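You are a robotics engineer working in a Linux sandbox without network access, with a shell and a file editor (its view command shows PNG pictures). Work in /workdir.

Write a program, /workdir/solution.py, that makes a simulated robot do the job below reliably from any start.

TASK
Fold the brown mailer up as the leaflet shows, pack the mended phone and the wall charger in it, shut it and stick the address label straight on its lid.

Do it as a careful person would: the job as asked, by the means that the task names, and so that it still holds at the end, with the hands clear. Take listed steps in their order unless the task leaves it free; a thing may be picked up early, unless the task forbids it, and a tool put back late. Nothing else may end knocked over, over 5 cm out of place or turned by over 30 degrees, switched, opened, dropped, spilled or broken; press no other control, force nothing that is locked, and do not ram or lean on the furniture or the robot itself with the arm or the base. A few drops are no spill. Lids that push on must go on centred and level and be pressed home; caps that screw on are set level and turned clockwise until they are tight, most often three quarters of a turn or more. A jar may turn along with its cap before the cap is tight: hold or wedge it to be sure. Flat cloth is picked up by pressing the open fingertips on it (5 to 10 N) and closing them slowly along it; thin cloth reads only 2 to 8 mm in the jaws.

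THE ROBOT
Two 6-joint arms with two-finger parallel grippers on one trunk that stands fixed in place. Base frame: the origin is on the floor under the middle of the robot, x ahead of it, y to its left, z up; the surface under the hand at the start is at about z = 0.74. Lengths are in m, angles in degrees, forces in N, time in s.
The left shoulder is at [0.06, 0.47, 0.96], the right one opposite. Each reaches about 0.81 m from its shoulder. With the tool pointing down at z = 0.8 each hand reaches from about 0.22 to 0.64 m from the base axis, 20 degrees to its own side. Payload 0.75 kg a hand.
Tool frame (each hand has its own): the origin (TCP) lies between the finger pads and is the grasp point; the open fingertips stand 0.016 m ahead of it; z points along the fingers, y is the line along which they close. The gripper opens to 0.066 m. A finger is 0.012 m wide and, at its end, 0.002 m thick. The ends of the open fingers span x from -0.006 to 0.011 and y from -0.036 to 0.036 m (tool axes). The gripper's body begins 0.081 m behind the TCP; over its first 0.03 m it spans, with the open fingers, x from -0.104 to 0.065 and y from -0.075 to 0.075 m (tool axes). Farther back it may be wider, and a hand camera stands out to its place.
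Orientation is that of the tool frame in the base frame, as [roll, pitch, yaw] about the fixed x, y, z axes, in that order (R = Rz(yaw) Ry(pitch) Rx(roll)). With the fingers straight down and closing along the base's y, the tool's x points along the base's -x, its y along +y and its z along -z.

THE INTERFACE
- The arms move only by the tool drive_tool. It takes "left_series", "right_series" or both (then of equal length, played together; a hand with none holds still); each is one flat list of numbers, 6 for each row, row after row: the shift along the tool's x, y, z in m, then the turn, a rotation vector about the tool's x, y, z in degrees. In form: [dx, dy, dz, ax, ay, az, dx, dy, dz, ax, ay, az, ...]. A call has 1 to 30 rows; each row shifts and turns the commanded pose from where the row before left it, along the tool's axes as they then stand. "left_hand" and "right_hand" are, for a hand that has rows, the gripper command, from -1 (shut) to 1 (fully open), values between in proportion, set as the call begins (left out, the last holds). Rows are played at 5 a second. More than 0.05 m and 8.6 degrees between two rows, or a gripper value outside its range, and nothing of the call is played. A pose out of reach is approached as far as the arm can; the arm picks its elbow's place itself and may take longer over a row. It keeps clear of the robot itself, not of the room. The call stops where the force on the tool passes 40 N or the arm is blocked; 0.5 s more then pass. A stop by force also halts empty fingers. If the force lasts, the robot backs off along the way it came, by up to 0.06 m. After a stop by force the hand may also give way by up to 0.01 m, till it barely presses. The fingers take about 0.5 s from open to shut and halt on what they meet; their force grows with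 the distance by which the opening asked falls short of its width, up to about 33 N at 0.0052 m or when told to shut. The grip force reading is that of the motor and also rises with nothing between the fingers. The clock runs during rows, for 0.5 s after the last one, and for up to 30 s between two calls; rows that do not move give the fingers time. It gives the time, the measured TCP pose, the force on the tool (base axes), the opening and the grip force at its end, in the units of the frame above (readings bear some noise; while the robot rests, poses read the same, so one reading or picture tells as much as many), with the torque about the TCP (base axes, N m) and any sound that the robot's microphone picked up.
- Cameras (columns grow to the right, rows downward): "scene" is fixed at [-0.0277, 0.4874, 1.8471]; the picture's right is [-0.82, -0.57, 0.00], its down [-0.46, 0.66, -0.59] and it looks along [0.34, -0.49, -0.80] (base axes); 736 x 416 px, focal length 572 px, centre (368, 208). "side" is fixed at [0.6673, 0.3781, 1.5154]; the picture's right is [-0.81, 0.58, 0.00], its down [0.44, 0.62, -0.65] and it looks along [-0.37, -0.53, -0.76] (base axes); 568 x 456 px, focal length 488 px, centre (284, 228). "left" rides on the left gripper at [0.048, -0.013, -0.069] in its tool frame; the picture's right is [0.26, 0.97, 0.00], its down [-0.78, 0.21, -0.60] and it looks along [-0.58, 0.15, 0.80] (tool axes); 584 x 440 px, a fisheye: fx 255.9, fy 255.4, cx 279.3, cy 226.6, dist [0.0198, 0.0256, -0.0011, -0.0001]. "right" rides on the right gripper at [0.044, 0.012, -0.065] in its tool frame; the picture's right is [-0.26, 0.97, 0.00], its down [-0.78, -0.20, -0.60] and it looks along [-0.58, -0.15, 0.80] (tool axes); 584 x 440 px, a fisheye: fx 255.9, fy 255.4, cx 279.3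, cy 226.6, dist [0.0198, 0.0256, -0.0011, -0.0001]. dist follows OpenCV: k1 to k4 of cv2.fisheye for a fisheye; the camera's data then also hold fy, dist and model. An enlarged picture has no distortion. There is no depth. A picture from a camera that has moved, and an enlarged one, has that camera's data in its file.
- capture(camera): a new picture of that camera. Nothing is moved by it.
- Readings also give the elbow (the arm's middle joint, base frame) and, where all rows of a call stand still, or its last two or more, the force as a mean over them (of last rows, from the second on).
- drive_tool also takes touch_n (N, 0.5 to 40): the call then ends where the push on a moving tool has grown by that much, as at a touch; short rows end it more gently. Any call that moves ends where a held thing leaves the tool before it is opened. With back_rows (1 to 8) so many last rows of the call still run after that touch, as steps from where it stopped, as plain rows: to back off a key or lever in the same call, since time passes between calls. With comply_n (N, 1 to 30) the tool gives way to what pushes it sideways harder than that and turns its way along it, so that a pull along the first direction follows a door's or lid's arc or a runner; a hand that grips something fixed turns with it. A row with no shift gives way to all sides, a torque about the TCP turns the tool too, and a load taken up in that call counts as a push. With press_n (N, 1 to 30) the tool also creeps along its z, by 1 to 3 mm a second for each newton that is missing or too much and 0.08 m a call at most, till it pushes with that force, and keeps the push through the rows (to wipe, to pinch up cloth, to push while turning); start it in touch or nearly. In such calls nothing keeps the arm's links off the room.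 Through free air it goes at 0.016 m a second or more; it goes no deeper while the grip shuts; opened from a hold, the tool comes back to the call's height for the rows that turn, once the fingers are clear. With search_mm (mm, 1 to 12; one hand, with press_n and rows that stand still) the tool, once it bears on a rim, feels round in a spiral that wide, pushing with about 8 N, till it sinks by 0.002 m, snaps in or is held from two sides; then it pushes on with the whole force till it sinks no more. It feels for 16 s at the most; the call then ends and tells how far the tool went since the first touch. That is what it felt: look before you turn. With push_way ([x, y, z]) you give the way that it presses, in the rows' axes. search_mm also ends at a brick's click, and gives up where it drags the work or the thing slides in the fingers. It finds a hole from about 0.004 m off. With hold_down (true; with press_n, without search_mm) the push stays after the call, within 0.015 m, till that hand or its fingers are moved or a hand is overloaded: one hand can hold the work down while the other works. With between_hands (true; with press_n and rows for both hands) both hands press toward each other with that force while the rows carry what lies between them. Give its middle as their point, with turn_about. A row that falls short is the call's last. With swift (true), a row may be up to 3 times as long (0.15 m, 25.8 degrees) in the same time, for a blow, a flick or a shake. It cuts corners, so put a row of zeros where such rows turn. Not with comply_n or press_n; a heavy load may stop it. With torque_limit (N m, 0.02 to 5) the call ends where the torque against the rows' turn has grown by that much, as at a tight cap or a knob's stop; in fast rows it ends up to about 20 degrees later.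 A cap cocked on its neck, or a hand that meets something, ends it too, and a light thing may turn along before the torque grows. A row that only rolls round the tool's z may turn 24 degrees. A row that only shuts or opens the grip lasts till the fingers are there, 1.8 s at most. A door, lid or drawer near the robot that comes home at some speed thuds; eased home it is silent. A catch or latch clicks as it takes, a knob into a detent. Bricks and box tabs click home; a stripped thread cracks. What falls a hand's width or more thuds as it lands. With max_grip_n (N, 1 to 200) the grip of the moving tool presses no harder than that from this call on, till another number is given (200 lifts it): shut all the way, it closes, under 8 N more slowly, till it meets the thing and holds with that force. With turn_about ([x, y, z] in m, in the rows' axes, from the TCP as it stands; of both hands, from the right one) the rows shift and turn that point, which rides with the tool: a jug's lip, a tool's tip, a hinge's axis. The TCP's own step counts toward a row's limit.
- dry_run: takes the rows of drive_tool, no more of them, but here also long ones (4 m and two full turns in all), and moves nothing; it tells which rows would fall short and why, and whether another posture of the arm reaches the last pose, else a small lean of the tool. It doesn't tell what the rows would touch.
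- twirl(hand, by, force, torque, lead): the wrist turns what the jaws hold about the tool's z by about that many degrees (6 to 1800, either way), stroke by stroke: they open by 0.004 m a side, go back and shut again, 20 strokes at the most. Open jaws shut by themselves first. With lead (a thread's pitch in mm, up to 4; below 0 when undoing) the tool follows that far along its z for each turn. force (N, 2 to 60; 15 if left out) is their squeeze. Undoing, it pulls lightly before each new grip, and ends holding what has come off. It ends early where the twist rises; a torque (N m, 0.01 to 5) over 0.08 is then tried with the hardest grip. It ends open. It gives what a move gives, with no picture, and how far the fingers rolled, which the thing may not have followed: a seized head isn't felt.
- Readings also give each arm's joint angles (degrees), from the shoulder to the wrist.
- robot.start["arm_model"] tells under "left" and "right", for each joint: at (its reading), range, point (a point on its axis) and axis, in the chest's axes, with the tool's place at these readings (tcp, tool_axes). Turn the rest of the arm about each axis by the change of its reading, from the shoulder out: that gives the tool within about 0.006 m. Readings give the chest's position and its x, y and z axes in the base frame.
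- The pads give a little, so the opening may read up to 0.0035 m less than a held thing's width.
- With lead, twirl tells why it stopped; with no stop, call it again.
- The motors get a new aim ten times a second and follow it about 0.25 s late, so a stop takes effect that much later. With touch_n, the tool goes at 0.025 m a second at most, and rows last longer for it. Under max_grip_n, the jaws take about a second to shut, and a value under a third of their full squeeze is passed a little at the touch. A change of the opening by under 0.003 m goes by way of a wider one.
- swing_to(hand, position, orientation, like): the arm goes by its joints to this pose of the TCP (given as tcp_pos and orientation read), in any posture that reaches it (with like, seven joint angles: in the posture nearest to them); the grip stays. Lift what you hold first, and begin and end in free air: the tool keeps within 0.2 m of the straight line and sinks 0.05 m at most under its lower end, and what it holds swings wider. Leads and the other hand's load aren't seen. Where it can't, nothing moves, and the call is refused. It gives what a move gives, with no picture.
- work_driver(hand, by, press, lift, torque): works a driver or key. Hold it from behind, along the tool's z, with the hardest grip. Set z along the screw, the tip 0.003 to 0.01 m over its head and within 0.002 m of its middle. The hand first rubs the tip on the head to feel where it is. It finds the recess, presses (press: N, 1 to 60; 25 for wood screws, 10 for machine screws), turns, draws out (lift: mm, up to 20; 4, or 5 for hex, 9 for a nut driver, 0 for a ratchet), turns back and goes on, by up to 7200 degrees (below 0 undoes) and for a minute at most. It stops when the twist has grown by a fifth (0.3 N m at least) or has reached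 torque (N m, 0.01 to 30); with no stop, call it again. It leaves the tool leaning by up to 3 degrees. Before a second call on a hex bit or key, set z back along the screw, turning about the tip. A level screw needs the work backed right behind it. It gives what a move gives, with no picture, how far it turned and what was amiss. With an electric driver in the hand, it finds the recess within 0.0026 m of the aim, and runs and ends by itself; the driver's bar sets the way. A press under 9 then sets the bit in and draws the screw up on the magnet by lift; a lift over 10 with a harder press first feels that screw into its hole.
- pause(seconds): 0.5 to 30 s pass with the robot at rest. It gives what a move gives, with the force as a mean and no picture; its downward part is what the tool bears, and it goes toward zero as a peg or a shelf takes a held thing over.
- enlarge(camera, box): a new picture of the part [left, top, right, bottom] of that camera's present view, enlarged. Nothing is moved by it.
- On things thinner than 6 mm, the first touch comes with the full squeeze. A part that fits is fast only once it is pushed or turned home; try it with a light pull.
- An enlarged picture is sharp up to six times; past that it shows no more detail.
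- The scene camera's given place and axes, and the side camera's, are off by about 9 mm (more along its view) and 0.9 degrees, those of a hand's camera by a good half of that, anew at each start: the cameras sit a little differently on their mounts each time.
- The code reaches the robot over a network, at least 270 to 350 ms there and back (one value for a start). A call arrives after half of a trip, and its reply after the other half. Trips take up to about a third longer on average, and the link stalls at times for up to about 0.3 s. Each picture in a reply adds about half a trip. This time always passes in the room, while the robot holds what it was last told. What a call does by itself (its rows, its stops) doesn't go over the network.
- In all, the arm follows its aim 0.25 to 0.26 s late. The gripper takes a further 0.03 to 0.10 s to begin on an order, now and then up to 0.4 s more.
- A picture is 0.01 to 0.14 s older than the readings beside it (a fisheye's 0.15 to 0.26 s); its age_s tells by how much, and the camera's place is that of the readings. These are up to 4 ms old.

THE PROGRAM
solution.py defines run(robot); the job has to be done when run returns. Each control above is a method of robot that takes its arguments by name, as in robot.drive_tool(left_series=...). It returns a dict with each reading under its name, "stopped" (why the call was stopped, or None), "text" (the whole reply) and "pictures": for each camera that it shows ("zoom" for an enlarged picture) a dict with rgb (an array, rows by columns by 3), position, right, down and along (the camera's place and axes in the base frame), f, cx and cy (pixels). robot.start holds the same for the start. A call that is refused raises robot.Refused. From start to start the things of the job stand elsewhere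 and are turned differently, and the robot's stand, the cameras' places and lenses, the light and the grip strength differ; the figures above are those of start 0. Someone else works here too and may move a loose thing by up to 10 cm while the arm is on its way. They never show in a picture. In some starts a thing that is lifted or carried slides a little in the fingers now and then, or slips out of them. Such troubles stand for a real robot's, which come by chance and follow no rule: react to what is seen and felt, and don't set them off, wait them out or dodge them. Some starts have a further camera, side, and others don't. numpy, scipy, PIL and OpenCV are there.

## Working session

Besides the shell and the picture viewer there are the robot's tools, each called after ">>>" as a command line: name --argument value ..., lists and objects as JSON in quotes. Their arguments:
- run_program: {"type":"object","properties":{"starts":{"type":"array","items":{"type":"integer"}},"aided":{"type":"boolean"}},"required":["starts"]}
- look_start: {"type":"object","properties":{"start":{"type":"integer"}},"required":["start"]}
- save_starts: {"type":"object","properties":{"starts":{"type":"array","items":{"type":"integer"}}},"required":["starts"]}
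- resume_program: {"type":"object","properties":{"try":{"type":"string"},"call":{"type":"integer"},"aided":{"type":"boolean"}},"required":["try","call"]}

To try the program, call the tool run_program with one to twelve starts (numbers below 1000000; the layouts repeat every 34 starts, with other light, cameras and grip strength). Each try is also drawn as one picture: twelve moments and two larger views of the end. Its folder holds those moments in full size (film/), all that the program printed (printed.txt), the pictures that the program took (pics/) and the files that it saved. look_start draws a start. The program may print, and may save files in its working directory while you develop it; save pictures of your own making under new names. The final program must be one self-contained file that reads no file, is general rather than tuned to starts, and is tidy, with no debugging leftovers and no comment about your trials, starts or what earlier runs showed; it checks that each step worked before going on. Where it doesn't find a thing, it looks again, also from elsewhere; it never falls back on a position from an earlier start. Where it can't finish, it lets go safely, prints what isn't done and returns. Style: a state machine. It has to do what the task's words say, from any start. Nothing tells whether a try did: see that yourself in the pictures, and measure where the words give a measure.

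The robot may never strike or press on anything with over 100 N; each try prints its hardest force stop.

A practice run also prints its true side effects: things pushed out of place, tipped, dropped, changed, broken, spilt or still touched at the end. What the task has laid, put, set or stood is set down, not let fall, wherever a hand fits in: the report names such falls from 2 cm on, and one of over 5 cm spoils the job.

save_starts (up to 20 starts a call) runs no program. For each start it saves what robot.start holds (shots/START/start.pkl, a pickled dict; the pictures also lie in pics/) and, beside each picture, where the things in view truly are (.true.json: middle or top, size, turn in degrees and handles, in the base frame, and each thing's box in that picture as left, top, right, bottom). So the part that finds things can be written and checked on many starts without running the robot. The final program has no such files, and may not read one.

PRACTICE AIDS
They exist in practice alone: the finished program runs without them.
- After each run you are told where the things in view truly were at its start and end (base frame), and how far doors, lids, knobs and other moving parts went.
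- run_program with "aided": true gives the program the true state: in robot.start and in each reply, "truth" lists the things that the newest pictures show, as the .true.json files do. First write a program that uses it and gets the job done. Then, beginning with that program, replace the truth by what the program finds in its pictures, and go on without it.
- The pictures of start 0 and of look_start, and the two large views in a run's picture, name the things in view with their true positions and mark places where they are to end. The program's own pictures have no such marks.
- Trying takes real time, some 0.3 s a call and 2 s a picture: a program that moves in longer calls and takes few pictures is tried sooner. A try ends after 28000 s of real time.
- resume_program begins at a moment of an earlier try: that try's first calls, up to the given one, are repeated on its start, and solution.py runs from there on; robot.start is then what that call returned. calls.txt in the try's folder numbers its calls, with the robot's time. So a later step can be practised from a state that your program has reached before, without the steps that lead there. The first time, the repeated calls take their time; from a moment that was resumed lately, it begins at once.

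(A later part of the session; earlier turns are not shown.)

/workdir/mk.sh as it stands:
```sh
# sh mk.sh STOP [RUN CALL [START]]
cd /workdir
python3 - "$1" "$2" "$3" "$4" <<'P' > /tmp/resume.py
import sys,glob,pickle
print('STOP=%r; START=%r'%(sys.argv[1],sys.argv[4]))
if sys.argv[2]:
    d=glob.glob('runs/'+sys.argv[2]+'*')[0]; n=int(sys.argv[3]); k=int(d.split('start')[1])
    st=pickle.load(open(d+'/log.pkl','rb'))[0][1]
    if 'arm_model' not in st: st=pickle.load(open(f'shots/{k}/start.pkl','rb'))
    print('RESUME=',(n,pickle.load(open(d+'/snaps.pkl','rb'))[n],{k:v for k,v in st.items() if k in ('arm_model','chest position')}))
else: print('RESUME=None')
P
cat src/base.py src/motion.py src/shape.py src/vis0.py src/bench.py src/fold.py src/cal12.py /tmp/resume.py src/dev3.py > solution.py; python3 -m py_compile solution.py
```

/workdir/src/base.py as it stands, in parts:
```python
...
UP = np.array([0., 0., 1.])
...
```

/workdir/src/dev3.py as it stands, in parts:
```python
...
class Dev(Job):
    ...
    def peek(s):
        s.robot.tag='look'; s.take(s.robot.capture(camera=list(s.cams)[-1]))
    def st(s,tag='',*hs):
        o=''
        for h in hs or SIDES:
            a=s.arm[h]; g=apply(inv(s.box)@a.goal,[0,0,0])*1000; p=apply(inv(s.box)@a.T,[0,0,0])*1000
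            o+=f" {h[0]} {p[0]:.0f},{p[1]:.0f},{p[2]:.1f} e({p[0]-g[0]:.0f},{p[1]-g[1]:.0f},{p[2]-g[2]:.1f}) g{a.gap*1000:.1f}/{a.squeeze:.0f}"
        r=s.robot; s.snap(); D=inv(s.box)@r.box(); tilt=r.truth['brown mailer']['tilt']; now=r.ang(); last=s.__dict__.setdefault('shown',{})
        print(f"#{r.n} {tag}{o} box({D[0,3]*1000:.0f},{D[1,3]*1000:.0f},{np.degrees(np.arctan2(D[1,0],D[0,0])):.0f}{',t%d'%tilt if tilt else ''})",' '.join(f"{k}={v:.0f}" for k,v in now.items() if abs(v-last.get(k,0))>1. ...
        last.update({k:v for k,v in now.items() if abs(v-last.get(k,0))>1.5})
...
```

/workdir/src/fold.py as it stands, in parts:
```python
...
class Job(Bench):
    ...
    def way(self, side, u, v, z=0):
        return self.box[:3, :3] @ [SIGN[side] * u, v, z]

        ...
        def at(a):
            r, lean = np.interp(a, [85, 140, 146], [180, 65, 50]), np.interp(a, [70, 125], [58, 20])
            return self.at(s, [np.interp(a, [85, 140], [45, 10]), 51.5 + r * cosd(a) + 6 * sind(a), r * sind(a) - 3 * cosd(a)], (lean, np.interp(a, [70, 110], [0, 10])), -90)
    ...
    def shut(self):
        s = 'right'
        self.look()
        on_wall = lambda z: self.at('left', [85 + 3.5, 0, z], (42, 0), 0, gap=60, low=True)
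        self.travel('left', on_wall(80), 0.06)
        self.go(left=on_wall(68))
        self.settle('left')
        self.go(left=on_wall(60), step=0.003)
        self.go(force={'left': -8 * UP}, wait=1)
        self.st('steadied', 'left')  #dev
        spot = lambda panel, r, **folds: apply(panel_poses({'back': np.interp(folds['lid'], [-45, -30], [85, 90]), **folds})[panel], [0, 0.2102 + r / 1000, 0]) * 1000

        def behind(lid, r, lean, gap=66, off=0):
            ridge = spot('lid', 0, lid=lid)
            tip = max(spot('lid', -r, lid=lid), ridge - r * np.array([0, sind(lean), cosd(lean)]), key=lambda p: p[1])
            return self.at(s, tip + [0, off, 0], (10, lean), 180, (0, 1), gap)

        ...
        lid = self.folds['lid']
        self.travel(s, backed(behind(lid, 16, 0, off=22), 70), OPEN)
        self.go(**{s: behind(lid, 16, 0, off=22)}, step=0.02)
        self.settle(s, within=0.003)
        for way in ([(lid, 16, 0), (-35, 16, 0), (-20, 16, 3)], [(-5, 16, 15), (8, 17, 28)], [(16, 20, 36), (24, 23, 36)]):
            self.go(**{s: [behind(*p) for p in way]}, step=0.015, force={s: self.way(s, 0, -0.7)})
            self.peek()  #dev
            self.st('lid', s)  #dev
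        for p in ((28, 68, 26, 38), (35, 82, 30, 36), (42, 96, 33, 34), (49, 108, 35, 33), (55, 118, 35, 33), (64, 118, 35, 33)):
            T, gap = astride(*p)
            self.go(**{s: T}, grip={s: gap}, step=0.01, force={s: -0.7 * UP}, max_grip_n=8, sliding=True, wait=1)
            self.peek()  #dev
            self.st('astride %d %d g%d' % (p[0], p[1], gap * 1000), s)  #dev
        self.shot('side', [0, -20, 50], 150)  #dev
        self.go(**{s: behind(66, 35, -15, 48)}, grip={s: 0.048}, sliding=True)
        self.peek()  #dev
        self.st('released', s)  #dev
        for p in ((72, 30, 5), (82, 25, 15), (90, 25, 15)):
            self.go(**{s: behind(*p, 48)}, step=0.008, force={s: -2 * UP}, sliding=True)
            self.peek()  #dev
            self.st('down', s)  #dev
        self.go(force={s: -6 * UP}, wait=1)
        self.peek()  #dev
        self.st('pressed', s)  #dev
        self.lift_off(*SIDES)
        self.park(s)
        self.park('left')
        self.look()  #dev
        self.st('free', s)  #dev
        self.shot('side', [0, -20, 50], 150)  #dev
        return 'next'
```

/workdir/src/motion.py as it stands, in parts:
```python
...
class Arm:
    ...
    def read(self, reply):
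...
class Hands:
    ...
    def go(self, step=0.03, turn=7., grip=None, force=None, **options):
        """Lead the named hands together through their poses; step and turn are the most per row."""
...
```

```bash
cd /workdir; cat src/vis0.py src/dev3.py src/cal12.py
```

```text
CARD=0.0026
def mirror(pts): return pts+[(-u,v) for u,v in pts[::-1]]
def build_panels():
    P={}
    def add(name,parent,pivot,axis,poly):
        poly=np.array(poly,float)/1000
        if np.sum(poly[:,0]*np.roll(poly[:,1],-1)-poly[:,1]*np.roll(poly[:,0],-1))<0: poly=poly[::-1]
        P[name]=dict(parent=parent,pivot=np.array([pivot[0]/1000,pivot[1]/1000,CARD/2]),axis=np.array([*axis,0.]),poly=poly)
    add('floor',None,(0,0),(1,0),mirror([(88.3,-51.5),(88.3,51.5)]))
    add('front','floor',(0,-51.5),(-1,0),mirror([(0.01,-100.3),(5.1,-101.7),(8.8,-105.4),(10.2,-110.4),(85,-110.4),(85,-51.5)]))
    add('back','floor',(0,51.5),(1,0),mirror([(85,51.5),(85,110.6)]))
    add('lid','back',(0,110.6),(1,0),mirror([(77,110.6),(77,210.2)]))
    add('tuck','lid',(0,210.2),(1,0),mirror([(72.1,210.2),(72.1,240.7),(70.5,249),(65.7,256.3),(58.5,261),(50,262.7)]))
    for s,n in ((-1,'L'),(1,'R')):
        f=lambda pts,t=1:[(s*u,t*v) for u,v in pts]
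        add('outer'+n,'floor',(s*88.3,0),(0,-s),f([(88.3,-51.5),(93,-52.8),(147.3,-52.8),(147.3,52.8),(93,52.8),(88.3,51.5)]))
        add('top'+n,'outer'+n,(s*147.3,0),(0,-s),f([(147.3,-48.6),(154.1,-48.6),(154.1,48.6),(147.3,48.6)]))
        add('inner'+n,'top'+n,(s*154.1,0),(0,-s),f([(154.1,-48.6),(209.6,-45.5),(209.6,-9.1),(212.6,-7),(212.6,7),(209.6,9.1),(209.6,45.5),(154.1,48.6)]))
        ear=[(85,107.8),(107.7,106.7),(131.5,92.7),(131.5,59.2),(127.3,55),(85,54.5)]
        add('fear'+n,'front',(s*85,0),(0,-s),f(ear,-1))
        add('bear'+n,'back',(s*85,0),(0,-s),f(ear))
        add('wing'+n,'lid',(s*77,0),(0,-s),f([(77,203.3),(126.3,186.2),(126.3,155),(115,136.7),(101.5,122.7),(91.5,117),(77,113.7)]))
    return P
PANELS=build_panels(); NAMES=list(PANELS); HINGES=NAMES[1:]
SLOTS=[np.array([(s*u,v) for u,v in ((78.8,-10.9),(78.8,10.9),(83.4,10.9),(83.4,-10.9))][::s])/1000 for s in (-1,1)]
def panel_poses(ang):
    out={'floor':np.eye(4)}
    for n in HINGES:
        p=PANELS[n]; R=rot(p['axis']*np.radians(ang.get(n,0.)))
        out[n]=out[p['parent']]@pose(p['pivot']-R@p['pivot'],R)
    return out
def apply(T,X): return X@T[:3,:3].T+T[:3,3]
def inv(T): return pose(-T[:3,:3].T@T[:3,3],T[:3,:3].T)
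def build_samples(step=0.004):
    rows=[]
    for k,n in enumerate(NAMES):
        own=PANELS[n]; creases=[m for m in HINGES if m==n or PANELS[m]['parent']==n]
        for poly in [own['poly']]+(SLOTS if n=='floor' else []):
            for a,b in zip(poly,np.roll(poly,-1,0)):
                L=np.linalg.norm(b-a)
                if L<0.0035: continue
                t=(b-a)/L; m=max(1,int(round(L/step)))
                for f in (np.arange(m)+.5)/m:
                    x=a+f*(b-a); crease=-1
                    for c in creases:
                        h=PANELS[c]; d=x-h['pivot'][:2]
                        if abs(d[0]*h['axis'][1]-d[1]*h['axis'][0])<1e-4: crease=NAMES.index(c)
                    rows.append([k,*x,t[1],-t[0],crease])
    r=np.array(rows); return r[:,0].astype(int),r[:,1:3],r[:,3:5],r[:,5].astype(int)
S_PANEL,S_XY,S_OUT,S_CREASE=build_samples()
def inside(poly,xy):
    a=poly[None]; b=np.roll(poly,-1,0)[None]; x=xy[:,:1]; y=xy[:,1:2]
    cross=((a[...,1]>y)!=(b[...,1]>y))&(x<a[...,0]+(y-a[...,1])*(b[...,0]-a[...,0])/(b[...,1]-a[...,1]+1e-12))
    return cross.sum(1)%2==1
class Picture:
    def __init__(s,p):
        s.rgb=p['rgb']; s.f=np.array([p['f'],p.get('fy',p['f'])]); s.c=np.array([p['cx'],p['cy']]); s.dist=p.get('dist') if p.get('model')=='fisheye' else None
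        u,_,v=np.linalg.svd(np.column_stack([p['right'],p['down'],p['along']])); s.T=pose(p['position'],u@v)
        s.img=cv2.GaussianBlur(s.rgb.astype(np.float32),(0,0),0.7); s.h,s.w=s.rgb.shape[:2]
    def project(s,X):
        if s.dist is None: return X[:,:2]/np.maximum(X[:,2:],1e-3)*s.f+s.c-0.5
        r=np.maximum(np.hypot(X[:,0],X[:,1]),1e-9); t=np.arctan2(r,X[:,2]); k=s.dist; t2=t*t
        return X[:,:2]*(t*(1+t2*(k[0]+t2*(k[1]+t2*(k[2]+t2*k[3]))))/r)[:,None]*s.f+s.c-0.5
    def rays(s,px):
        m=(np.asarray(px,float)+0.5-s.c)/s.f
        if s.dist is None: X=np.column_stack([m,np.ones(len(m))]); return X/np.linalg.norm(X,axis=1)[:,None]
        d=np.maximum(np.linalg.norm(m,axis=1),1e-9); t=d.copy(); k=s.dist
        for _ in range(12): t2=t*t; t=d/(1+t2*(k[0]+t2*(k[1]+t2*(k[2]+t2*k[3]))))
        return np.column_stack([m*(np.sin(t)/d)[:,None],np.cos(t)])
    def within(s,X,px,m=4):
        ok=(px[:,0]>m)&(px[:,1]>m)&(px[:,0]<s.w-m)&(px[:,1]<s.h-m)&(X[:,2]>0.01)
        if s.dist is not None: ok&=np.linalg.norm(px-s.c,axis=1)<0.48*s.w
        return ok
    def sample(s,px,img=None):
        return cv2.remap(s.img if img is None else img,px[...,0].astype(np.float32),px[...,1].astype(np.float32),cv2.INTER_LINEAR,borderMode=cv2.BORDER_REPLICATE)
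def warmth(c): return (c[...,0]-c[...,2])/(c[...,0]+c[...,2]+20)
def outline(ang,eye,occ=()):
    """Visible edge samples, in the box frame: points, outward directions, sample numbers."""
    Ts=panel_poses(ang); A=np.array([Ts[n] for n in NAMES])
    facing=np.einsum('kj,kj->k',A[:,:3,2],eye-A[:,:3,3])-CARD/2
    loc=np.column_stack([S_XY,np.where(facing[S_PANEL]>0,CARD,0)])
    X=np.einsum('nij,nj->ni',A[S_PANEL,:3,:3],loc)+A[S_PANEL,:3,3]
    O=np.einsum('nij,nj->ni',A[S_PANEL,:3,:2],S_OUT)
    ray=eye-X; dist=np.linalg.norm(ray,axis=1)
    ok=(np.abs(facing[S_PANEL])>0.12*dist)&(S_CREASE<0)
    for k,n in enumerate(NAMES):
        L=(X-A[k,:3,3])@A[k,:3,:3]; e=(eye-A[k,:3,3])@A[k,:3,:3]
        zf=CARD if facing[k]>0 else 0
        t=(zf-L[:,2])/(e[2]-L[:,2]+1e-12); i=np.flatnonzero(ok&(S_PANEL!=k)&(t*dist>0.001)&(t<1))
        if len(i): ok[i[inside(PANELS[n]['poly'],L[i,:2]+t[i,None]*(e[:2]-L[i,:2]))]]=False
    i=np.flatnonzero(ok); return X[i],O[i],i,loc[i]
def find_edges(pic,px,nrm,reach):
    k=np.arange(-reach-5,reach+5.01); prof=pic.sample(px[:,None]+k[None,:,None]*nrm[:,None])
    red=prof[...,0]; w=warmth(prof)
    g=(red[:,4:-6]-red[:,6:-4])/(red[:,3:-7]+25)
    inner=np.minimum(w[:,2:-8],w[:,:-10]); outer=np.minimum(w[:,8:-2],w[:,10:])
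    score=np.clip(g,0,None)*np.clip((inner-0.08)/0.08,0,1)*(red[:,2:-8]>45)
    peak=(g>=np.roll(g,1,1))&(g>=np.roll(g,-1,1)); peak[:,[0,-1]]=False
    score=np.minimum(score,0.2)*peak*(score>0.05)*np.exp(-0.5*(k[5:-5]/reach)**2)
    j=score.argmax(1); n=np.arange(len(px)); ok=score[n,j]>0; j=np.clip(j,1,g.shape[1]-2)
    a,b,c=g[n,j-1],g[n,j],g[n,j+1]
    return k[5:-5][j]+np.clip(0.5*(a-c)/np.minimum(a-2*b+c,-1e-6),-.5,.5),ok
def fit_camera(pic,T,ang,reaches=(30,20,12,8,5,3,3),sig=(0.01,0.06),mask=None):
    """T: camera pose in the box frame."""
    T0=T.copy()
    for reach in reaches:
        X,O,idx,_=outline(ang,T[:3,3]); W=inv(T); C=apply(W,X); px=pic.project(C)
        Tn=np.cross(O,[0,0,1]); tp=pic.project(apply(W,X+1e-4*Tn))-px; op=pic.project(apply(W,X+1e-4*O))-px
        nrm=tp[:,::-1]*[1,-1]/np.linalg.norm(tp,axis=1)[:,None]; nrm*=np.sign((nrm*op).sum(1))[:,None]
        ok=pic.within(C,px)
        if mask is not None: ok&=pic.sample(px[None],mask)[0]==0
        X,px,nrm,idx=X[ok],px[ok],nrm[ok],idx[ok]; nv=len(X)
        d,ok=find_edges(pic,px,nrm,reach); X,tgt,nrm,idx=X[ok],(px+d[:,None]*nrm)[ok],nrm[ok],idx[ok]
        for it in range(5):
            C=apply(inv(T),X); px=pic.project(C); r=((px-tgt)*nrm).sum(1)
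            G=np.column_stack([((pic.project(C+1e-5*e)-px)*nrm).sum(1)/1e-5 for e in np.eye(3)])
            J=-np.hstack([G,np.cross(C,G)]); sc=max(0.5,reach/3/(1+it/2)); w=1/(1+(r/sc)**2)**2/max(1,reach/4)**2
            D=inv(T0)@T; e0=np.r_[D[:3,3],rotv(D[:3,:3])]; Pw=1/np.repeat(sig,3)**2
            H=J.T@(J*w[:,None])+np.diag(Pw); dx=-np.linalg.solve(H,J.T@(w*r)+Pw*e0); T=T@pose(dx[:3],rot(dx[3:]))
    return T,dict(n=nv,good=int((np.abs(r)<1).sum()),H=H,px=px,r=r,idx=idx,X=X,nrm=nrm)
def draw(pic,T,ang,info=None,scale=1):
    im=cv2.resize(pic.rgb,None,fx=scale,fy=scale,interpolation=cv2.INTER_CUBIC); X,O,idx,_=outline(ang,T[:3,3]); C=apply(inv(T),X); px=pic.project(C)
    for p in px[pic.within(C,px)]: cv2.circle(im,tuple(((p+.5)*scale).astype(int)),1,(255,0,0),-1)
    if info:
        for p in info['px'][np.abs(info['r'])<1]: cv2.circle(im,tuple(((p+.5)*scale).astype(int)),1,(0,255,0),-1)
    return im
def coarse_turn(pic,T,ang,span=9,step=1.5):
    """Turn the camera to where the outline has card inside and table outside."""
    X,O,_,_=outline(ang,T[:3,3]); X,O=X[::2],O[::2]; w=warmth(pic.img)
    m=cv2.GaussianBlur((((w>0.1)&(pic.img[...,0]>50))*1.0-(w<-0.15)).astype(np.float32),(0,0),3)
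    W=inv(T); d=0.03*np.linalg.norm(X-T[:3,3],axis=1)[:,None]; A=apply(W,X-O*d); Bq=apply(W,X+O*d); best=(-1e9,None)
    for c in (-5,0,5):
        for a in np.arange(-span,span+.01,step):
            for b in np.arange(-span,span+.01,step):
                R=rot(np.radians([a,b,c])); Ca=A@R; pa=pic.project(Ca); pb=pic.project(Bq@R); ok=pic.within(Ca,pa)
                v=pic.sample(np.stack([pa,pb]),m); sc=(np.minimum(v[0],-v[1])*ok).clip(0).sum()
                if sc>best[0]: best=(sc,R)
    return T@pose([0,0,0],best[1])
def build_fill(step=0.008):
    out={}
    for n in NAMES:
        poly=PANELS[n]['poly']; lo,hi=poly.min(0),poly.max(0)
        G=np.stack(np.meshgrid(*[np.arange(a+step/2,b,step) for a,b in zip(lo,hi)]),-1).reshape(-1,2)
        xy=np.vstack([G[inside(poly,G)],S_XY[S_PANEL==NAMES.index(n)][::2]]); out[n]=np.column_stack([xy,np.full(len(xy),CARD/2)])
    return out
FILL=build_fill()
def card_points(B,ang,names=NAMES):
    Ts=panel_poses(ang); return np.vstack([apply(B@Ts[n],FILL[n]) for n in names])

import pickle
np.set_printoptions(precision=4,suppress=True,linewidth=170)
_out=[]
def print(*a): _out.append(' '.join(str(x) for x in a))
SHORT={'back wall':'back','front wall':'front','tuck flap':'tuck','lid':'lid'}
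for _n,_s in (('left','L'),('right','R')):
    SHORT.update({_n+' '+a:b+_s for a,b in (('outer wall','outer'),('wall top','top'),('inner wall','inner'),('front ear','fear'),('back ear','bear'),('lid wing','wing'))})
class Spy:
    def __init__(s,robot):
        s.r=robot; s.start=robot.start; s.Refused=robot.Refused; s.log=[('',robot.start)]; s.truth={}; s.tag=''; s.note(robot.start); s.n=0; s.snaps={}
        if 'arm_model' not in s.start: s.start={**s.start,**RESUME[2]}
    def note(s,r):
        for t in r.get('truth') or []: s.truth[t['name'].replace('brown mailer ','')]=t
        s.seen={t['name'].replace('brown mailer ','') for t in r.get('truth') or []}
        if 't' in r: s.t=r['t']
        for k in r:
            if 'sound' in k or 'heard' in k: print('  SOUND',r[k])
        if r.get('stopped'): print('  STOP',r['stopped'][:110])
    def __getattr__(s,n):
        def f(**k):
            r=getattr(s.r,n)(**k); s.log.append((s.tag,r,n,k)); s.note(r); s.n+=1; return r
        return f
    def ang(s): return {SHORT[k]:v['now'] for k,v in s.truth.items() if k in SHORT}
    def box(s):
        A=[];Bp=[]
        for n,t in s.truth.items():
            if n not in s.seen: continue
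            sg=-1 if 'left' in n else 1; n=n.replace('left ','').replace('right ','')
            c={'outer wall':(88.3,0),'back wall':(0,51.5),'front wall':(0,-51.5)}.get(n)
            if c: A.append((sg*c[0]/1000,c[1]/1000)); Bp.append(t['pivot'][:2])
            if n=='brown mailer': A.append((0,0)); Bp.append(t['centre'][:2])
        m=s.truth['brown mailer']
        if len(A)<3: return pose([*m['centre'][:2],.74],rot([0,0,np.radians(m['yaw'])]))
        A=np.array(A)@[1,1j];Bp=np.array(Bp)@[1,1j]; a=np.angle(np.sum((Bp-Bp.mean())*np.conj(A-A.mean()))); t=Bp.mean()-A.mean()*np.exp(1j*a)
        return pose([t.real,t.imag,.74],rot([0,0,a]))
class Dev(Job):
    def __init__(s,robot):
        Job.__init__(s,robot); s.cams={c:{**v,'rgb':np.zeros(v['rgb'].shape[:2]+(0,))} for c,v in robot.start.get('pictures',{}).items() if c in ('scene','side')}
        s.state='place'
        if RESUME:
            arms,d,robot.truth=pickle.loads(RESUME[1]); robot.n=RESUME[0]; robot.note(robot.start); s.__dict__.update(d)
            for h,a in s.arm.items(): a.__dict__.update(arms[h])
            return
        for h,a in s.arm.items():
            a.offset,X,a.base=CAL[h]; a.mount=inv(TIP)@X; s.swing(h,a.posture(s.parking(h,pose(R=axes(-UP,[0,1,0])))))
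    def snap(s): s.robot.snaps[s.robot.n]=pickle.dumps(({h:{k:v for k,v in a.__dict__.items() if k!='chain'} for h,a in s.arm.items()},{k:v for k,v in s.__dict__.items() if k not in ('arm','robot')},s.robot.truth))
    def look(s):
        r=s.robot; r.tag='look'
        for c in s.cams: s.take(r.capture(camera=c))
        s.box=r.box(); s.folds.update(r.ang())
    def peek(s):
        s.robot.tag='look'; s.take(s.robot.capture(camera=list(s.cams)[-1]))
    def st(s,tag='',*hs):
        o=''
        for h in hs or SIDES:
            a=s.arm[h]; g=apply(inv(s.box)@a.goal,[0,0,0])*1000; p=apply(inv(s.box)@a.T,[0,0,0])*1000
            o+=f" {h[0]} {p[0]:.0f},{p[1]:.0f},{p[2]:.1f} e({p[0]-g[0]:.0f},{p[1]-g[1]:.0f},{p[2]-g[2]:.1f}) g{a.gap*1000:.1f}/{a.squeeze:.0f}"
        r=s.robot; s.snap(); D=inv(s.box)@r.box(); tilt=r.truth['brown mailer']['tilt']; now=r.ang(); last=s.__dict__.setdefault('shown',{})
        print(f"#{r.n} {tag}{o} box({D[0,3]*1000:.0f},{D[1,3]*1000:.0f},{np.degrees(np.arctan2(D[1,0],D[0,0])):.0f}{',t%d'%tilt if tilt else ''})",' '.join(f"{k}={v:.0f}" for k,v in now.items() if abs(v-last.get(k,0))>1.5))
        last.update({k:v for k,v in now.items() if abs(v-last.get(k,0))>1.5})
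    def shot(s,c,p=None,w=250,tag=''):
        s.robot.tag='S'+tag
        if c=='side' and c not in s.cams: c='scene'
        if p is None: return s.take(s.robot.capture(camera=c))
        cam=s.cams[c]; p=apply(s.box,np.array(p)/1000); d=p-cam['position']; z=d@cam['along']; q=np.array([cam['cx']+cam['f']*(d@cam['right'])/z, cam['cy']+cam['f']*(d@cam['down'])/z]); H,W=cam['rgb'].shape[:2]
        w=min(w/1000*cam['f']/z,W/2-1); h=w*H/W; x=np.clip(q[0],w,W-w); y=np.clip(q[1],h,H-h)
        return s.take(s.robot.enlarge(camera=c,box=[int(x-w),int(y-h),int(x+w),int(y+h)]))
def run(robot):
    robot=Spy(robot); job=Dev(robot)
    try:
        if START: job.state=START
        while job.state not in (STOP,None):
            job.snap(); print(f'== #{robot.n} {job.state}'); job.state=getattr(job,job.state)()
        job.snap(); print(f'== #{robot.n} {job.state}',{k:round(v) for k,v in robot.ang().items() if abs(v)>1})
    except Exception:
        import traceback,sys; print([(f.name,f.lineno) for f in traceback.extract_tb(sys.exc_info()[2])][1:],repr(sys.exc_info()[1])[:200])
    finally:
        pickle.dump(robot.log,open('log.pkl','wb')); pickle.dump(robot.snaps,open('snaps.pkl','wb')); open('out.txt','w').write('\n'.join(_out)+'\n')
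CAL={'left':(np.array([-0.001807, 0.008044, -0.004628, 0.001402, 0.005498, 0.102144]),np.array([[0.262576, -0.777437, -0.571529, 0.04493], [0.964911, 0.211099, 0.156155, -0.016737], [-0.000751, -0.592477, 0.805587, -0.070393], [0.0, 0.0, 0.0, 1.0]]),np.array([[0.999979, 0.002117, -0.006187, 0.004969], [-0.002119, 0.999998, -0.000287, 0.00022], [0.006186, 0.0003, 0.999981, -0.001377], [0.0, 0.0, 0.0, 1.0]])),'right':(np.array([-0.021899, -0.001024, -0.013182, 0.072854, 0.026291, -0.016998]),np.array([[-0.260061, -0.767645, -0.585739, 0.040038], [0.965521, -0.214115, -0.148069, 0.007311], [-0.011751, -0.60405, 0.79686, -0.059299], [0.0, 0.0, 0.0, 1.0]]),np.array([[0.999999, 0.000252, 0.001174, -0.00082], [-0.000246, 0.999986, -0.005304, 0.002669], [-0.001176, 0.005304, 0.999985, -0.001932], [0.0, 0.0, 0.0, 1.0]]))}
MODEL={'arm_model': {'left': {'at': [54.65, 29.93, 0.01, 55.28, 0.01, 96.22, 54.3], 'range': [[-175.0, 175.0], [-104.0, 70.0], [0.0, 0.0], [2.0, 178.0], [-175.0, 175.0], [-105.0, 126.0], [-175.0, 175.0]], 'point': [[0.06, 0.47, -0.0481], [0.06, 0.47, 0.0], [0.06, 0.47, 0.0], [0.1765, 0.3058, 0.2303], [0.2918, 0.1433, 0.247], [0.3494, 0.062, 0.2554], [0.3479, 0.0641, 0.1506]], 'axis': [[0.0, 0.0, -1.0], [0.8156, 0.5786, 0.0], [0.0, 0.0, 0.0], [0.8156, 0.5786, 0.0], [-0.5766, 0.8128, -0.0836], [0.8156, 0.5786, -0.0003], [0.0146, -0.0202, 0.9997]], 'slides': [False, False, False, False, False, False, False], 'tcp': [0.3466, 0.066, 0.0557], 'tool_axes': [[-0.9999, 0.0052, 0.014], [0.0054, 0.9998, 0.0201], [-0.0138, 0.0202, -0.9997]]}, 'right': {'at': [39.03, 1.0, 0.0, 88.14, -0.02, 91.97, 38.79], 'range': [[-175.0, 175.0], [-104.0, 70.0], [0.0, 0.0], [2.0, 178.0], [-175.0, 175.0], [-105.0, 126.0], [-175.0, 175.0]], 'point': [[0.06, -0.47, -0.048], [0.06, -0.47, 0.0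], [0.06, -0.47, 0.0], [0.1103, -0.4292, 0.2989], [0.2657, -0.3033, 0.3019], [0.3433, -0.2403, 0.3034], [0.3418, -0.2416, 0.1987]], 'axis': [[0.0, 0.0, 1.0], [-0.6298, 0.7768, 0.0], [0.0, 0.0, 0.0], [-0.6298, 0.7768, 0.0], [0.7767, 0.6297, 0.015], [-0.6298, 0.7768, -0.0004], [-0.0148, -0.0125, -0.9998]], 'slides': [False, False, False, False, False, False, False], 'tcp': [0.3405, -0.2428, 0.1037], 'tool_axes': [[-0.9999, -0.0033, 0.014], [-0.0035, 0.9999, -0.0125], [-0.014, -0.0125, -0.9998]]}}, 'chest position': [-0.0001, -0.0, 0.96]}
```

```bash
cd /workdir; cat tools/plan.py; cat tools/o.sh; ls tools; cat runs/065*/out.txt
```

```text
import sys; RESUME=None
for f in ('base','motion','shape','vis0','bench','cal12'): exec(open(f'/workdir/src/{f}.py').read())
import pickle
np.set_printoptions(precision=0,suppress=True,linewidth=170)
class R_: start=pickle.load(open('/workdir/shots/12/start.pkl','rb'))
g=Bench(R_)
def setbox(x,y,yaw): g.box=pose([x,y,TABLE],rot([0,0,np.radians(yaw)]))
setbox(.36,-.03,-90)
def ik(s,T):
    q=g.arm[s].posture(T)
    return None if q is None else np.degrees(q)
def report(tag,ang,B=None,**hands):
    X=card_points(g.box if B is None else B,ang); o=tag
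    for s,(T,gap) in hands.items():
        Pts=hand_points(T,gap); low=Pts[Pts[:,2]<.862]
        o+=f' | {s[0]} q{ik(s,T)} card {hand_distance(T,gap,X,False).min()*1000:.0f} tab {(Pts[40:,2].min()-TABLE)*1000:.0f} x {low[:,0].min()*1000 if len(low) else 999:.0f}'
    if len(hands)==2:
        (A,a),(Bq,b)=hands.values(); o+=f' | hh {min(hand_distance(A,a,hand_points(Bq,b)).min(),hand_distance(Bq,b,hand_points(A,a)).min())*1000:.0f}'
    print(o)
def score(s,T,gap,X,H=None,hg=.003):
    q=ik(s,T)
    if q is None: return -99,None
    P=hand_points(T,gap); low=P[P[:,2]<.862]
    c=[hand_distance(T,gap,X).min()*1000,(P[40:,2].min()-TABLE)*1000-5,(low[:,0].min()-.18)*1000 if len(low) else 99,q[4]-5,172-abs(q[5]),68-q[1]]
    if H is not None: c.append(min(hand_distance(T,gap,hand_points(H,hg)).min(),hand_distance(H,hg,P).min())*1000-5)
    return min(c),np.array(c)
d=$(ls -d /workdir/runs/* | tail -1); echo $d; cat $d/out.txt; tail -5 $d/printed.txt
cal.py
calls.py
fitcal.py
lay.py
mont.py
o.sh
ortho.py
plan.py
sysid.py
sysid2.py
sysid3.py
== #528 shut
#534 steadied l -92,-2,57.1 e(-3,-2,-6.3) g59.8/0 box(-0,0,-0) 
#539 lid r -0,53,140.4 e(-1,0,1.1) g65.9/0 box(-0,0,-0) back=85 lid=-13
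#541 lid r 1,12,158.0 e(-2,-0,0.6) g65.9/0 box(-0,0,-0) lid=14
#543 lid r 2,-4,152.5 e(-1,1,2.7) g65.9/0 box(-0,0,-0) back=87 lid=27
#545 astride 28 68 g54 r 2,-5,136.4 e(1,3,0.8) g55.3/0 box(-0,-0,-0) tuck=71
#547 astride 35 82 g51 r 1,-11,124.6 e(0,1,2.2) g52.1/1 box(-0,-0,-0) lid=36 tuck=80
#549 astride 42 96 g46 r -0,-14,112.2 e(-0,1,1.8) g46.5/0 box(-0,-0,-0) lid=42 tuck=93
#551 astride 49 108 g42 r -3,-18,102.7 e(-3,-1,2.8) g43.7/1 box(-0,0,-0) lid=50 tuck=102
[('shut', 1029), ('go', 256), ('along', 209)] Trouble('the right hand cannot reach [ 0.314 -0.023  0.832]')
```

View /workdir/runs/003_start8/pics/001_zoom.png

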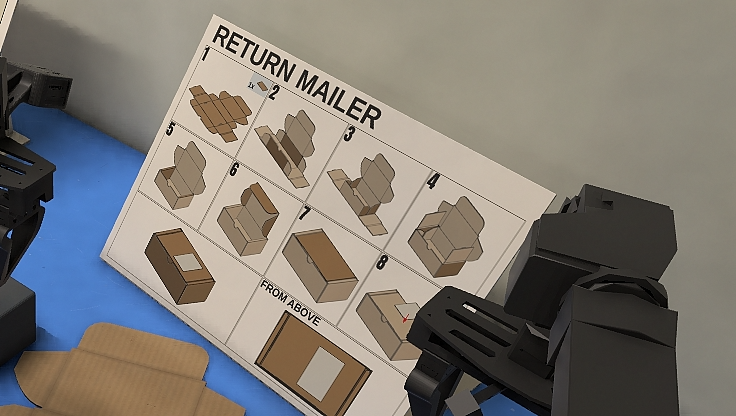

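```bash
cd /workdir; python3 - <<'E'
s=open('src/fold.py').read()
s=s.replace("""((28, 68, 26, 38), (35, 82, 30, 36), (42, 96, 33, 34), (49, 108, 35, 33), (55, 118, 35, 33), (64, 118, 35, 33))""","""((28, 68, 26, 38), (35, 82, 33, 36), (42, 96, 40, 34), (49, 108, 46, 33), (57, 118, 50, 32), (66, 118, 52, 30))""")
s=s.replace("[85 + 3.5, 0, z]","[86, 0, z]")
s=s.replace("""        self.go(**{s: behind(66, 35, -15, 48)}, grip={s: 0.048}, sliding=True)
        self.peek()  #dev
        self.st('released', s)  #dev
        for p in ((72, 30, 5), (82, 25, 15), (90, 25, 15)):
            self.go(**{s: behind(*p, 48)}, step=0.008, force={s: -2 * UP}, sliding=True)
""","""        on_lid = lambda lid, r, lean, gap: self.at(s, spot('lid', -r, lid=lid), (10, lean), 180, (0, 1), gap)
        self.go(**{s: on_lid(67, 52, -8, 62)}, grip={s: 0.062}, sliding=True)
        self.peek()  #dev
        self.st('released', s)  #dev
        for p in ((72, 52, 5), (80, 52, 10), (88, 52, 10)):
            self.go(**{s: on_lid(*p, 62)}, step=0.008, force={s: -2 * UP}, sliding=True)
""")
open('src/fold.py','w').write(s)
E
sh mk.sh next 063 528 shut
```

```text
(no output)
```

>>> resume_program --try "runs/063_start12" --call 528 --aided true

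```text
start 12: the program ran to its end; ended at 739 s after 45 calls; force stops 0; side effects: none; picture: runs/066_start12/film.png
truly, at the start (base frame, m): brown mailer middle [0.332, -0.066, 0.741], turned -85.0 degrees; mended phone middle [0.288, -0.341, 0.748], turned -37.0 degrees; brown mailer inside top [0.336, -0.066, 0.743], turned -85.0 degrees; wall charger middle [0.555, -0.262, 0.749], turned -54.0 degrees; address label middle [0.515, 0.187, 0.815], turned -56.0 degrees; brown mailer left outer wall middle [0.321, 0.051, 0.741], turned to -0.0 degrees (shut 90.0, open 0.0); brown mailer left wall top middle [0.318, 0.084, 0.741], turned to -0.0 degrees (shut 90.0, open 0.0); brown mailer left back ear middle [0.401, 0.048, 0.741], turned to 0.0 degrees (shut 90.0, open 0.0); brown mailer left inner wall middle [0.315, 0.116, 0.741], turned to -0.0 degrees (shut 90.0, open 0.0); brown mailer left front ear middle [0.243, 0.034, 0.741], turned to -0.0 degrees (shut 90.0, open 0.0); brown mailer left lid wing middle [0.483, 0.046, 0.741], turned to 0.0 degrees (shut 90.0, open 0.0); brown mailer back wall middle [0.412, -0.059, 0.741], turned to -0.0 degrees (shut 90.0, open 0.0); brown mailer front wall middle [0.251, -0.073, 0.741], turned to 0.0 degrees (shut 90.0, open 0.0); brown mailer right inner wall middle [0.348, -0.248, 0.741], turned to -0.0 degrees (shut 90.0, open 0.0); brown mailer right wall top middle [0.345, -0.217, 0.741], turned to -0.0 degrees (shut 90.0, open 0.0); brown mailer right outer wall middle [0.342, -0.184, 0.741], turned to -0.0 degrees (shut 90.0, open 0.0)
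truly, at the end (base frame, m): brown mailer middle [0.333, -0.029, 0.741], turned -86.0 degrees; mended phone middle [0.336, -0.027, 0.751], turned -87.0 degrees; brown mailer inside top [0.337, -0.029, 0.743], turned -86.0 degrees; wall charger middle [0.336, -0.027, 0.768], turned -86.0 degrees; address label middle [0.515, 0.187, 0.815], turned -56.0 degrees; brown mailer right lid wing middle [0.338, -0.103, 0.821], turned to 96.4 degrees (shut 90.0, open 0.0); brown mailer right wall top middle [0.339, -0.114, 0.801], turned to 89.9 degrees (shut 90.0, open 0.0); black plug middle [0.261, 0.322, 0.746], turned 180.0 degrees; brown mailer right front ear middle [0.307, -0.116, 0.771], turned to 89.4 degrees (shut 90.0, open 0.0); brown mailer right outer wall middle [0.339, -0.117, 0.771], turned to 89.5 degrees (shut 90.0, open 0.0); brown mailer right inner wall middle [0.338, -0.11, 0.772], turned to 89.4 degrees (shut 90.0, open 0.0); white plug middle [0.316, 0.357, 0.744], turned 180.0 degrees; brown mailer right back ear middle [0.367, -0.112, 0.769], turned to 89.5 degrees (shut 90.0, open 0.0); brown mailer tuck flap middle [0.288, -0.032, 0.865], turned to 59.8 degrees (shut 90.0, open 0.0); brown mailer left lid wing middle [0.328, 0.048, 0.821], turned to 90.7 degrees (shut 90.0, open 0.0); brown mailer left wall top middle [0.328, 0.056, 0.801], turned to 89.6 degrees (shut 90.0, open 0.0)
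truly, parts that move: brown mailer left outer wall turns from 90 (shut) to 0 (open) degrees: -0 at the start, -0 to 89.6 on the way, 89.5 at the end; brown mailer left wall top turns from 90 (shut) to 0 (open) degrees: -0 at the start, -0 to 89.6 on the way, 89.6 at the end; brown mailer left back ear turns from 90 (shut) to 0 (open) degrees: 0 at the start, 0 to 89.5 on the way, 89.5 at the end; brown mailer left inner wall turns from 90 (shut) to 0 (open) degrees: -0 at the start, -0 to 89.7 on the way, 89.7 at the end; brown mailer left front ear turns from 90 (shut) to 0 (open) degrees: -0 at the start, -0 to 89.4 on the way, 89.4 at the end; brown mailer left lid wing turns from 90 (shut) to 0 (open) degrees: 0 at the start, 0 to 90.7 on the way, 90.7 at the end; brown mailer back wall turns from 90 (shut) to 0 (open) degrees: -0 at the start, -0 to 91.3 on the way, 91.3 at the end; brown mailer front wall turns from 90 (shut) to 0 (open) degrees: 0 at the start, 0 to 85.9 on the way, 85 at the end
```

```bash
cd /workdir; sh tools/o.sh; python3 tools/mont.py - : 2 600
```

```text
/workdir/runs/066_start12
== #528 shut
#534 steadied l -90,-1,59.0 e(-4,-1,-4.3) g59.6/0 box(-0,0,-0) 
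#539 lid r 1,54,141.1 e(1,1,1.8) g66.1/0 box(0,0,-0) back=86 lid=-14
#541 lid r 1,13,158.6 e(-1,1,1.2) g66.1/1 box(0,0,-0) lid=11
#543 lid r 3,-3,153.0 e(-0,3,3.2) g66.1/1 box(0,0,-0) back=88 lid=24
#545 astride 28 68 g54 r 3,-4,137.0 e(1,4,1.5) g55.2/0 box(0,0,-0) lid=26 tuck=72
#547 astride 35 82 g53 r 2,-9,123.5 e(1,3,2.4) g55.3/1 box(0,0,-0) lid=32 tuck=83
#549 astride 42 96 g51 r -1,-11,111.1 e(-1,2,3.4) g51.0/1 box(0,0,-0) lid=40 tuck=96
#551 astride 49 108 g49 r -1,-12,100.3 e(-1,1,4.0) g49.6/1 box(0,0,-0) lid=45 tuck=106
#553 astride 57 118 g47 r -1,-11,89.2 e(-1,2,3.5) g47.0/1 box(0,0,-0) lid=53 tuck=116
#555 astride 66 118 g48 r -1,-10,81.1 e(-0,5,5.0) g46.9/2 box(0,0,-0) lid=57 tuck=120
#558 released r -2,-16,80.5 e(-1,6,4.4) g62.1/2 box(0,0,-0) lid=55 tuck=106
#560 down r -1,-18,83.3 e(-1,6,4.3) g61.9/2 box(0,0,-0) lid=62 tuck=90
#562 down r -0,-21,77.2 e(-1,4,2.0) g61.5/0 box(0,0,-0) lid=74 tuck=69
#564 down r -1,-23,71.7 e(-2,4,3.2) g61.3/0 box(0,0,-0) lid=81 tuck=57
#566 pressed r -0,-23,70.4 e(-1,3,1.8) g61.4/0 box(0,0,-0) lid=83 tuck=49
#572 free r 210,-53,169.8 e(2,5,-0.2) g61.5/0 box(0,0,-0) back=91 lid=44 tuck=60
== #573 next {'outerL': 90, 'topL': 90, 'bearL': 90, 'innerL': 90, 'fearL': 89, 'wingL': 91, 'back': 91, 'front': 85, 'innerR': 89, 'topR': 90, 'outerR': 90, 'fearR': 89, 'bearR': 90, 'lid': 44, 'wingR': 96, 'tuck': 60}
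2
```

```bash
cd /workdir; ls runs | tail -3; ls -la view/a.png
```

```text
064_start12
065_start12
066_start12
-rw-r--r-- 1 agent agent 685292 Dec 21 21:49 view/a.png
```

View /workdir/view/a.png

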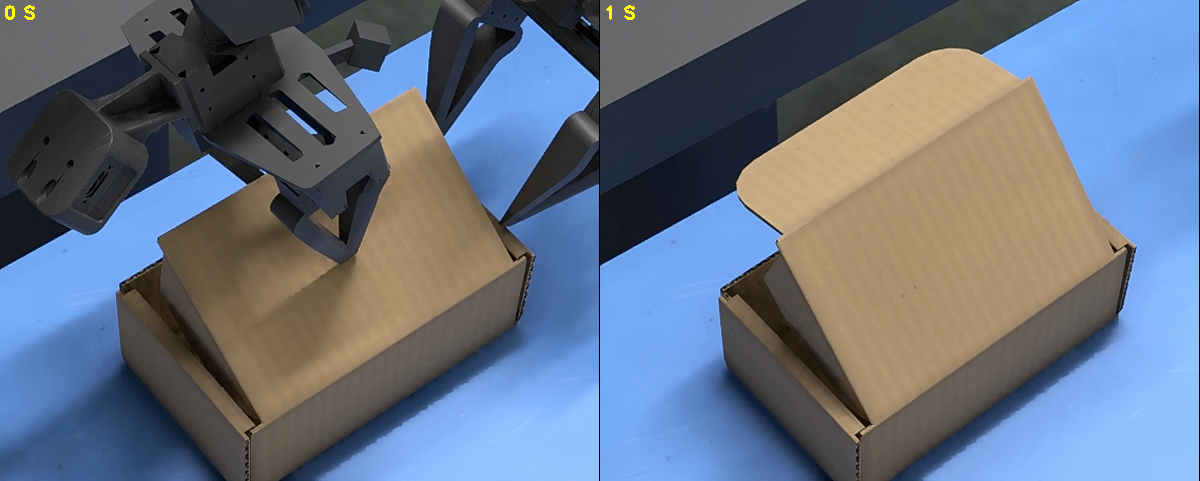

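```bash
cd /workdir; python3 - <<'E'
s=open('src/fold.py').read()
s=s.replace("""((28, 68, 26, 38), (35, 82, 33, 36), (42, 96, 40, 34), (49, 108, 46, 33), (57, 118, 50, 32), (66, 118, 52, 30))""","""((28, 68, 26, 38), (35, 82, 33, 36), (42, 96, 40, 34), (49, 108, 46, 33), (57, 116, 50, 32), (66, 114, 50, 28), (73, 110, 48, 24))""")
s=s.replace("force={s: -0.7 * UP}, max_grip_n=8, sliding=True, wait=1)","force={s: np.interp(p[0], [28, 66], [0.7, 2.6]) * self.way(s, 0, -0.3, -1)}, max_grip_n=8, sliding=True, wait=1)")
s=s.replace("on_lid(67, 52, -8, 62)","on_lid(74, 48, -8, 62)")
s=s.replace("((72, 52, 5), (80, 52, 10), (88, 52, 10))","((78, 48, 0), (84, 48, 5), (90, 48, 10))")
s=s.replace("force={s: -2 * UP}, sliding=True)\n            self.peek()","force={s: -3 * UP}, sliding=True)\n            self.peek()")
s=s.replace("""        self.go(force={s: -6 * UP}, wait=1)
        self.peek()  #dev
        self.st('pressed', s)  #dev
""","""        for f in (6, 10):
            self.go(force={s: -f * UP}, wait=1)
            self.peek()  #dev
            self.st('pressed', s)  #dev
""")
open('src/fold.py','w').write(s)
E
sh mk.sh next 063 528 shut
```

```text
(no output)
```

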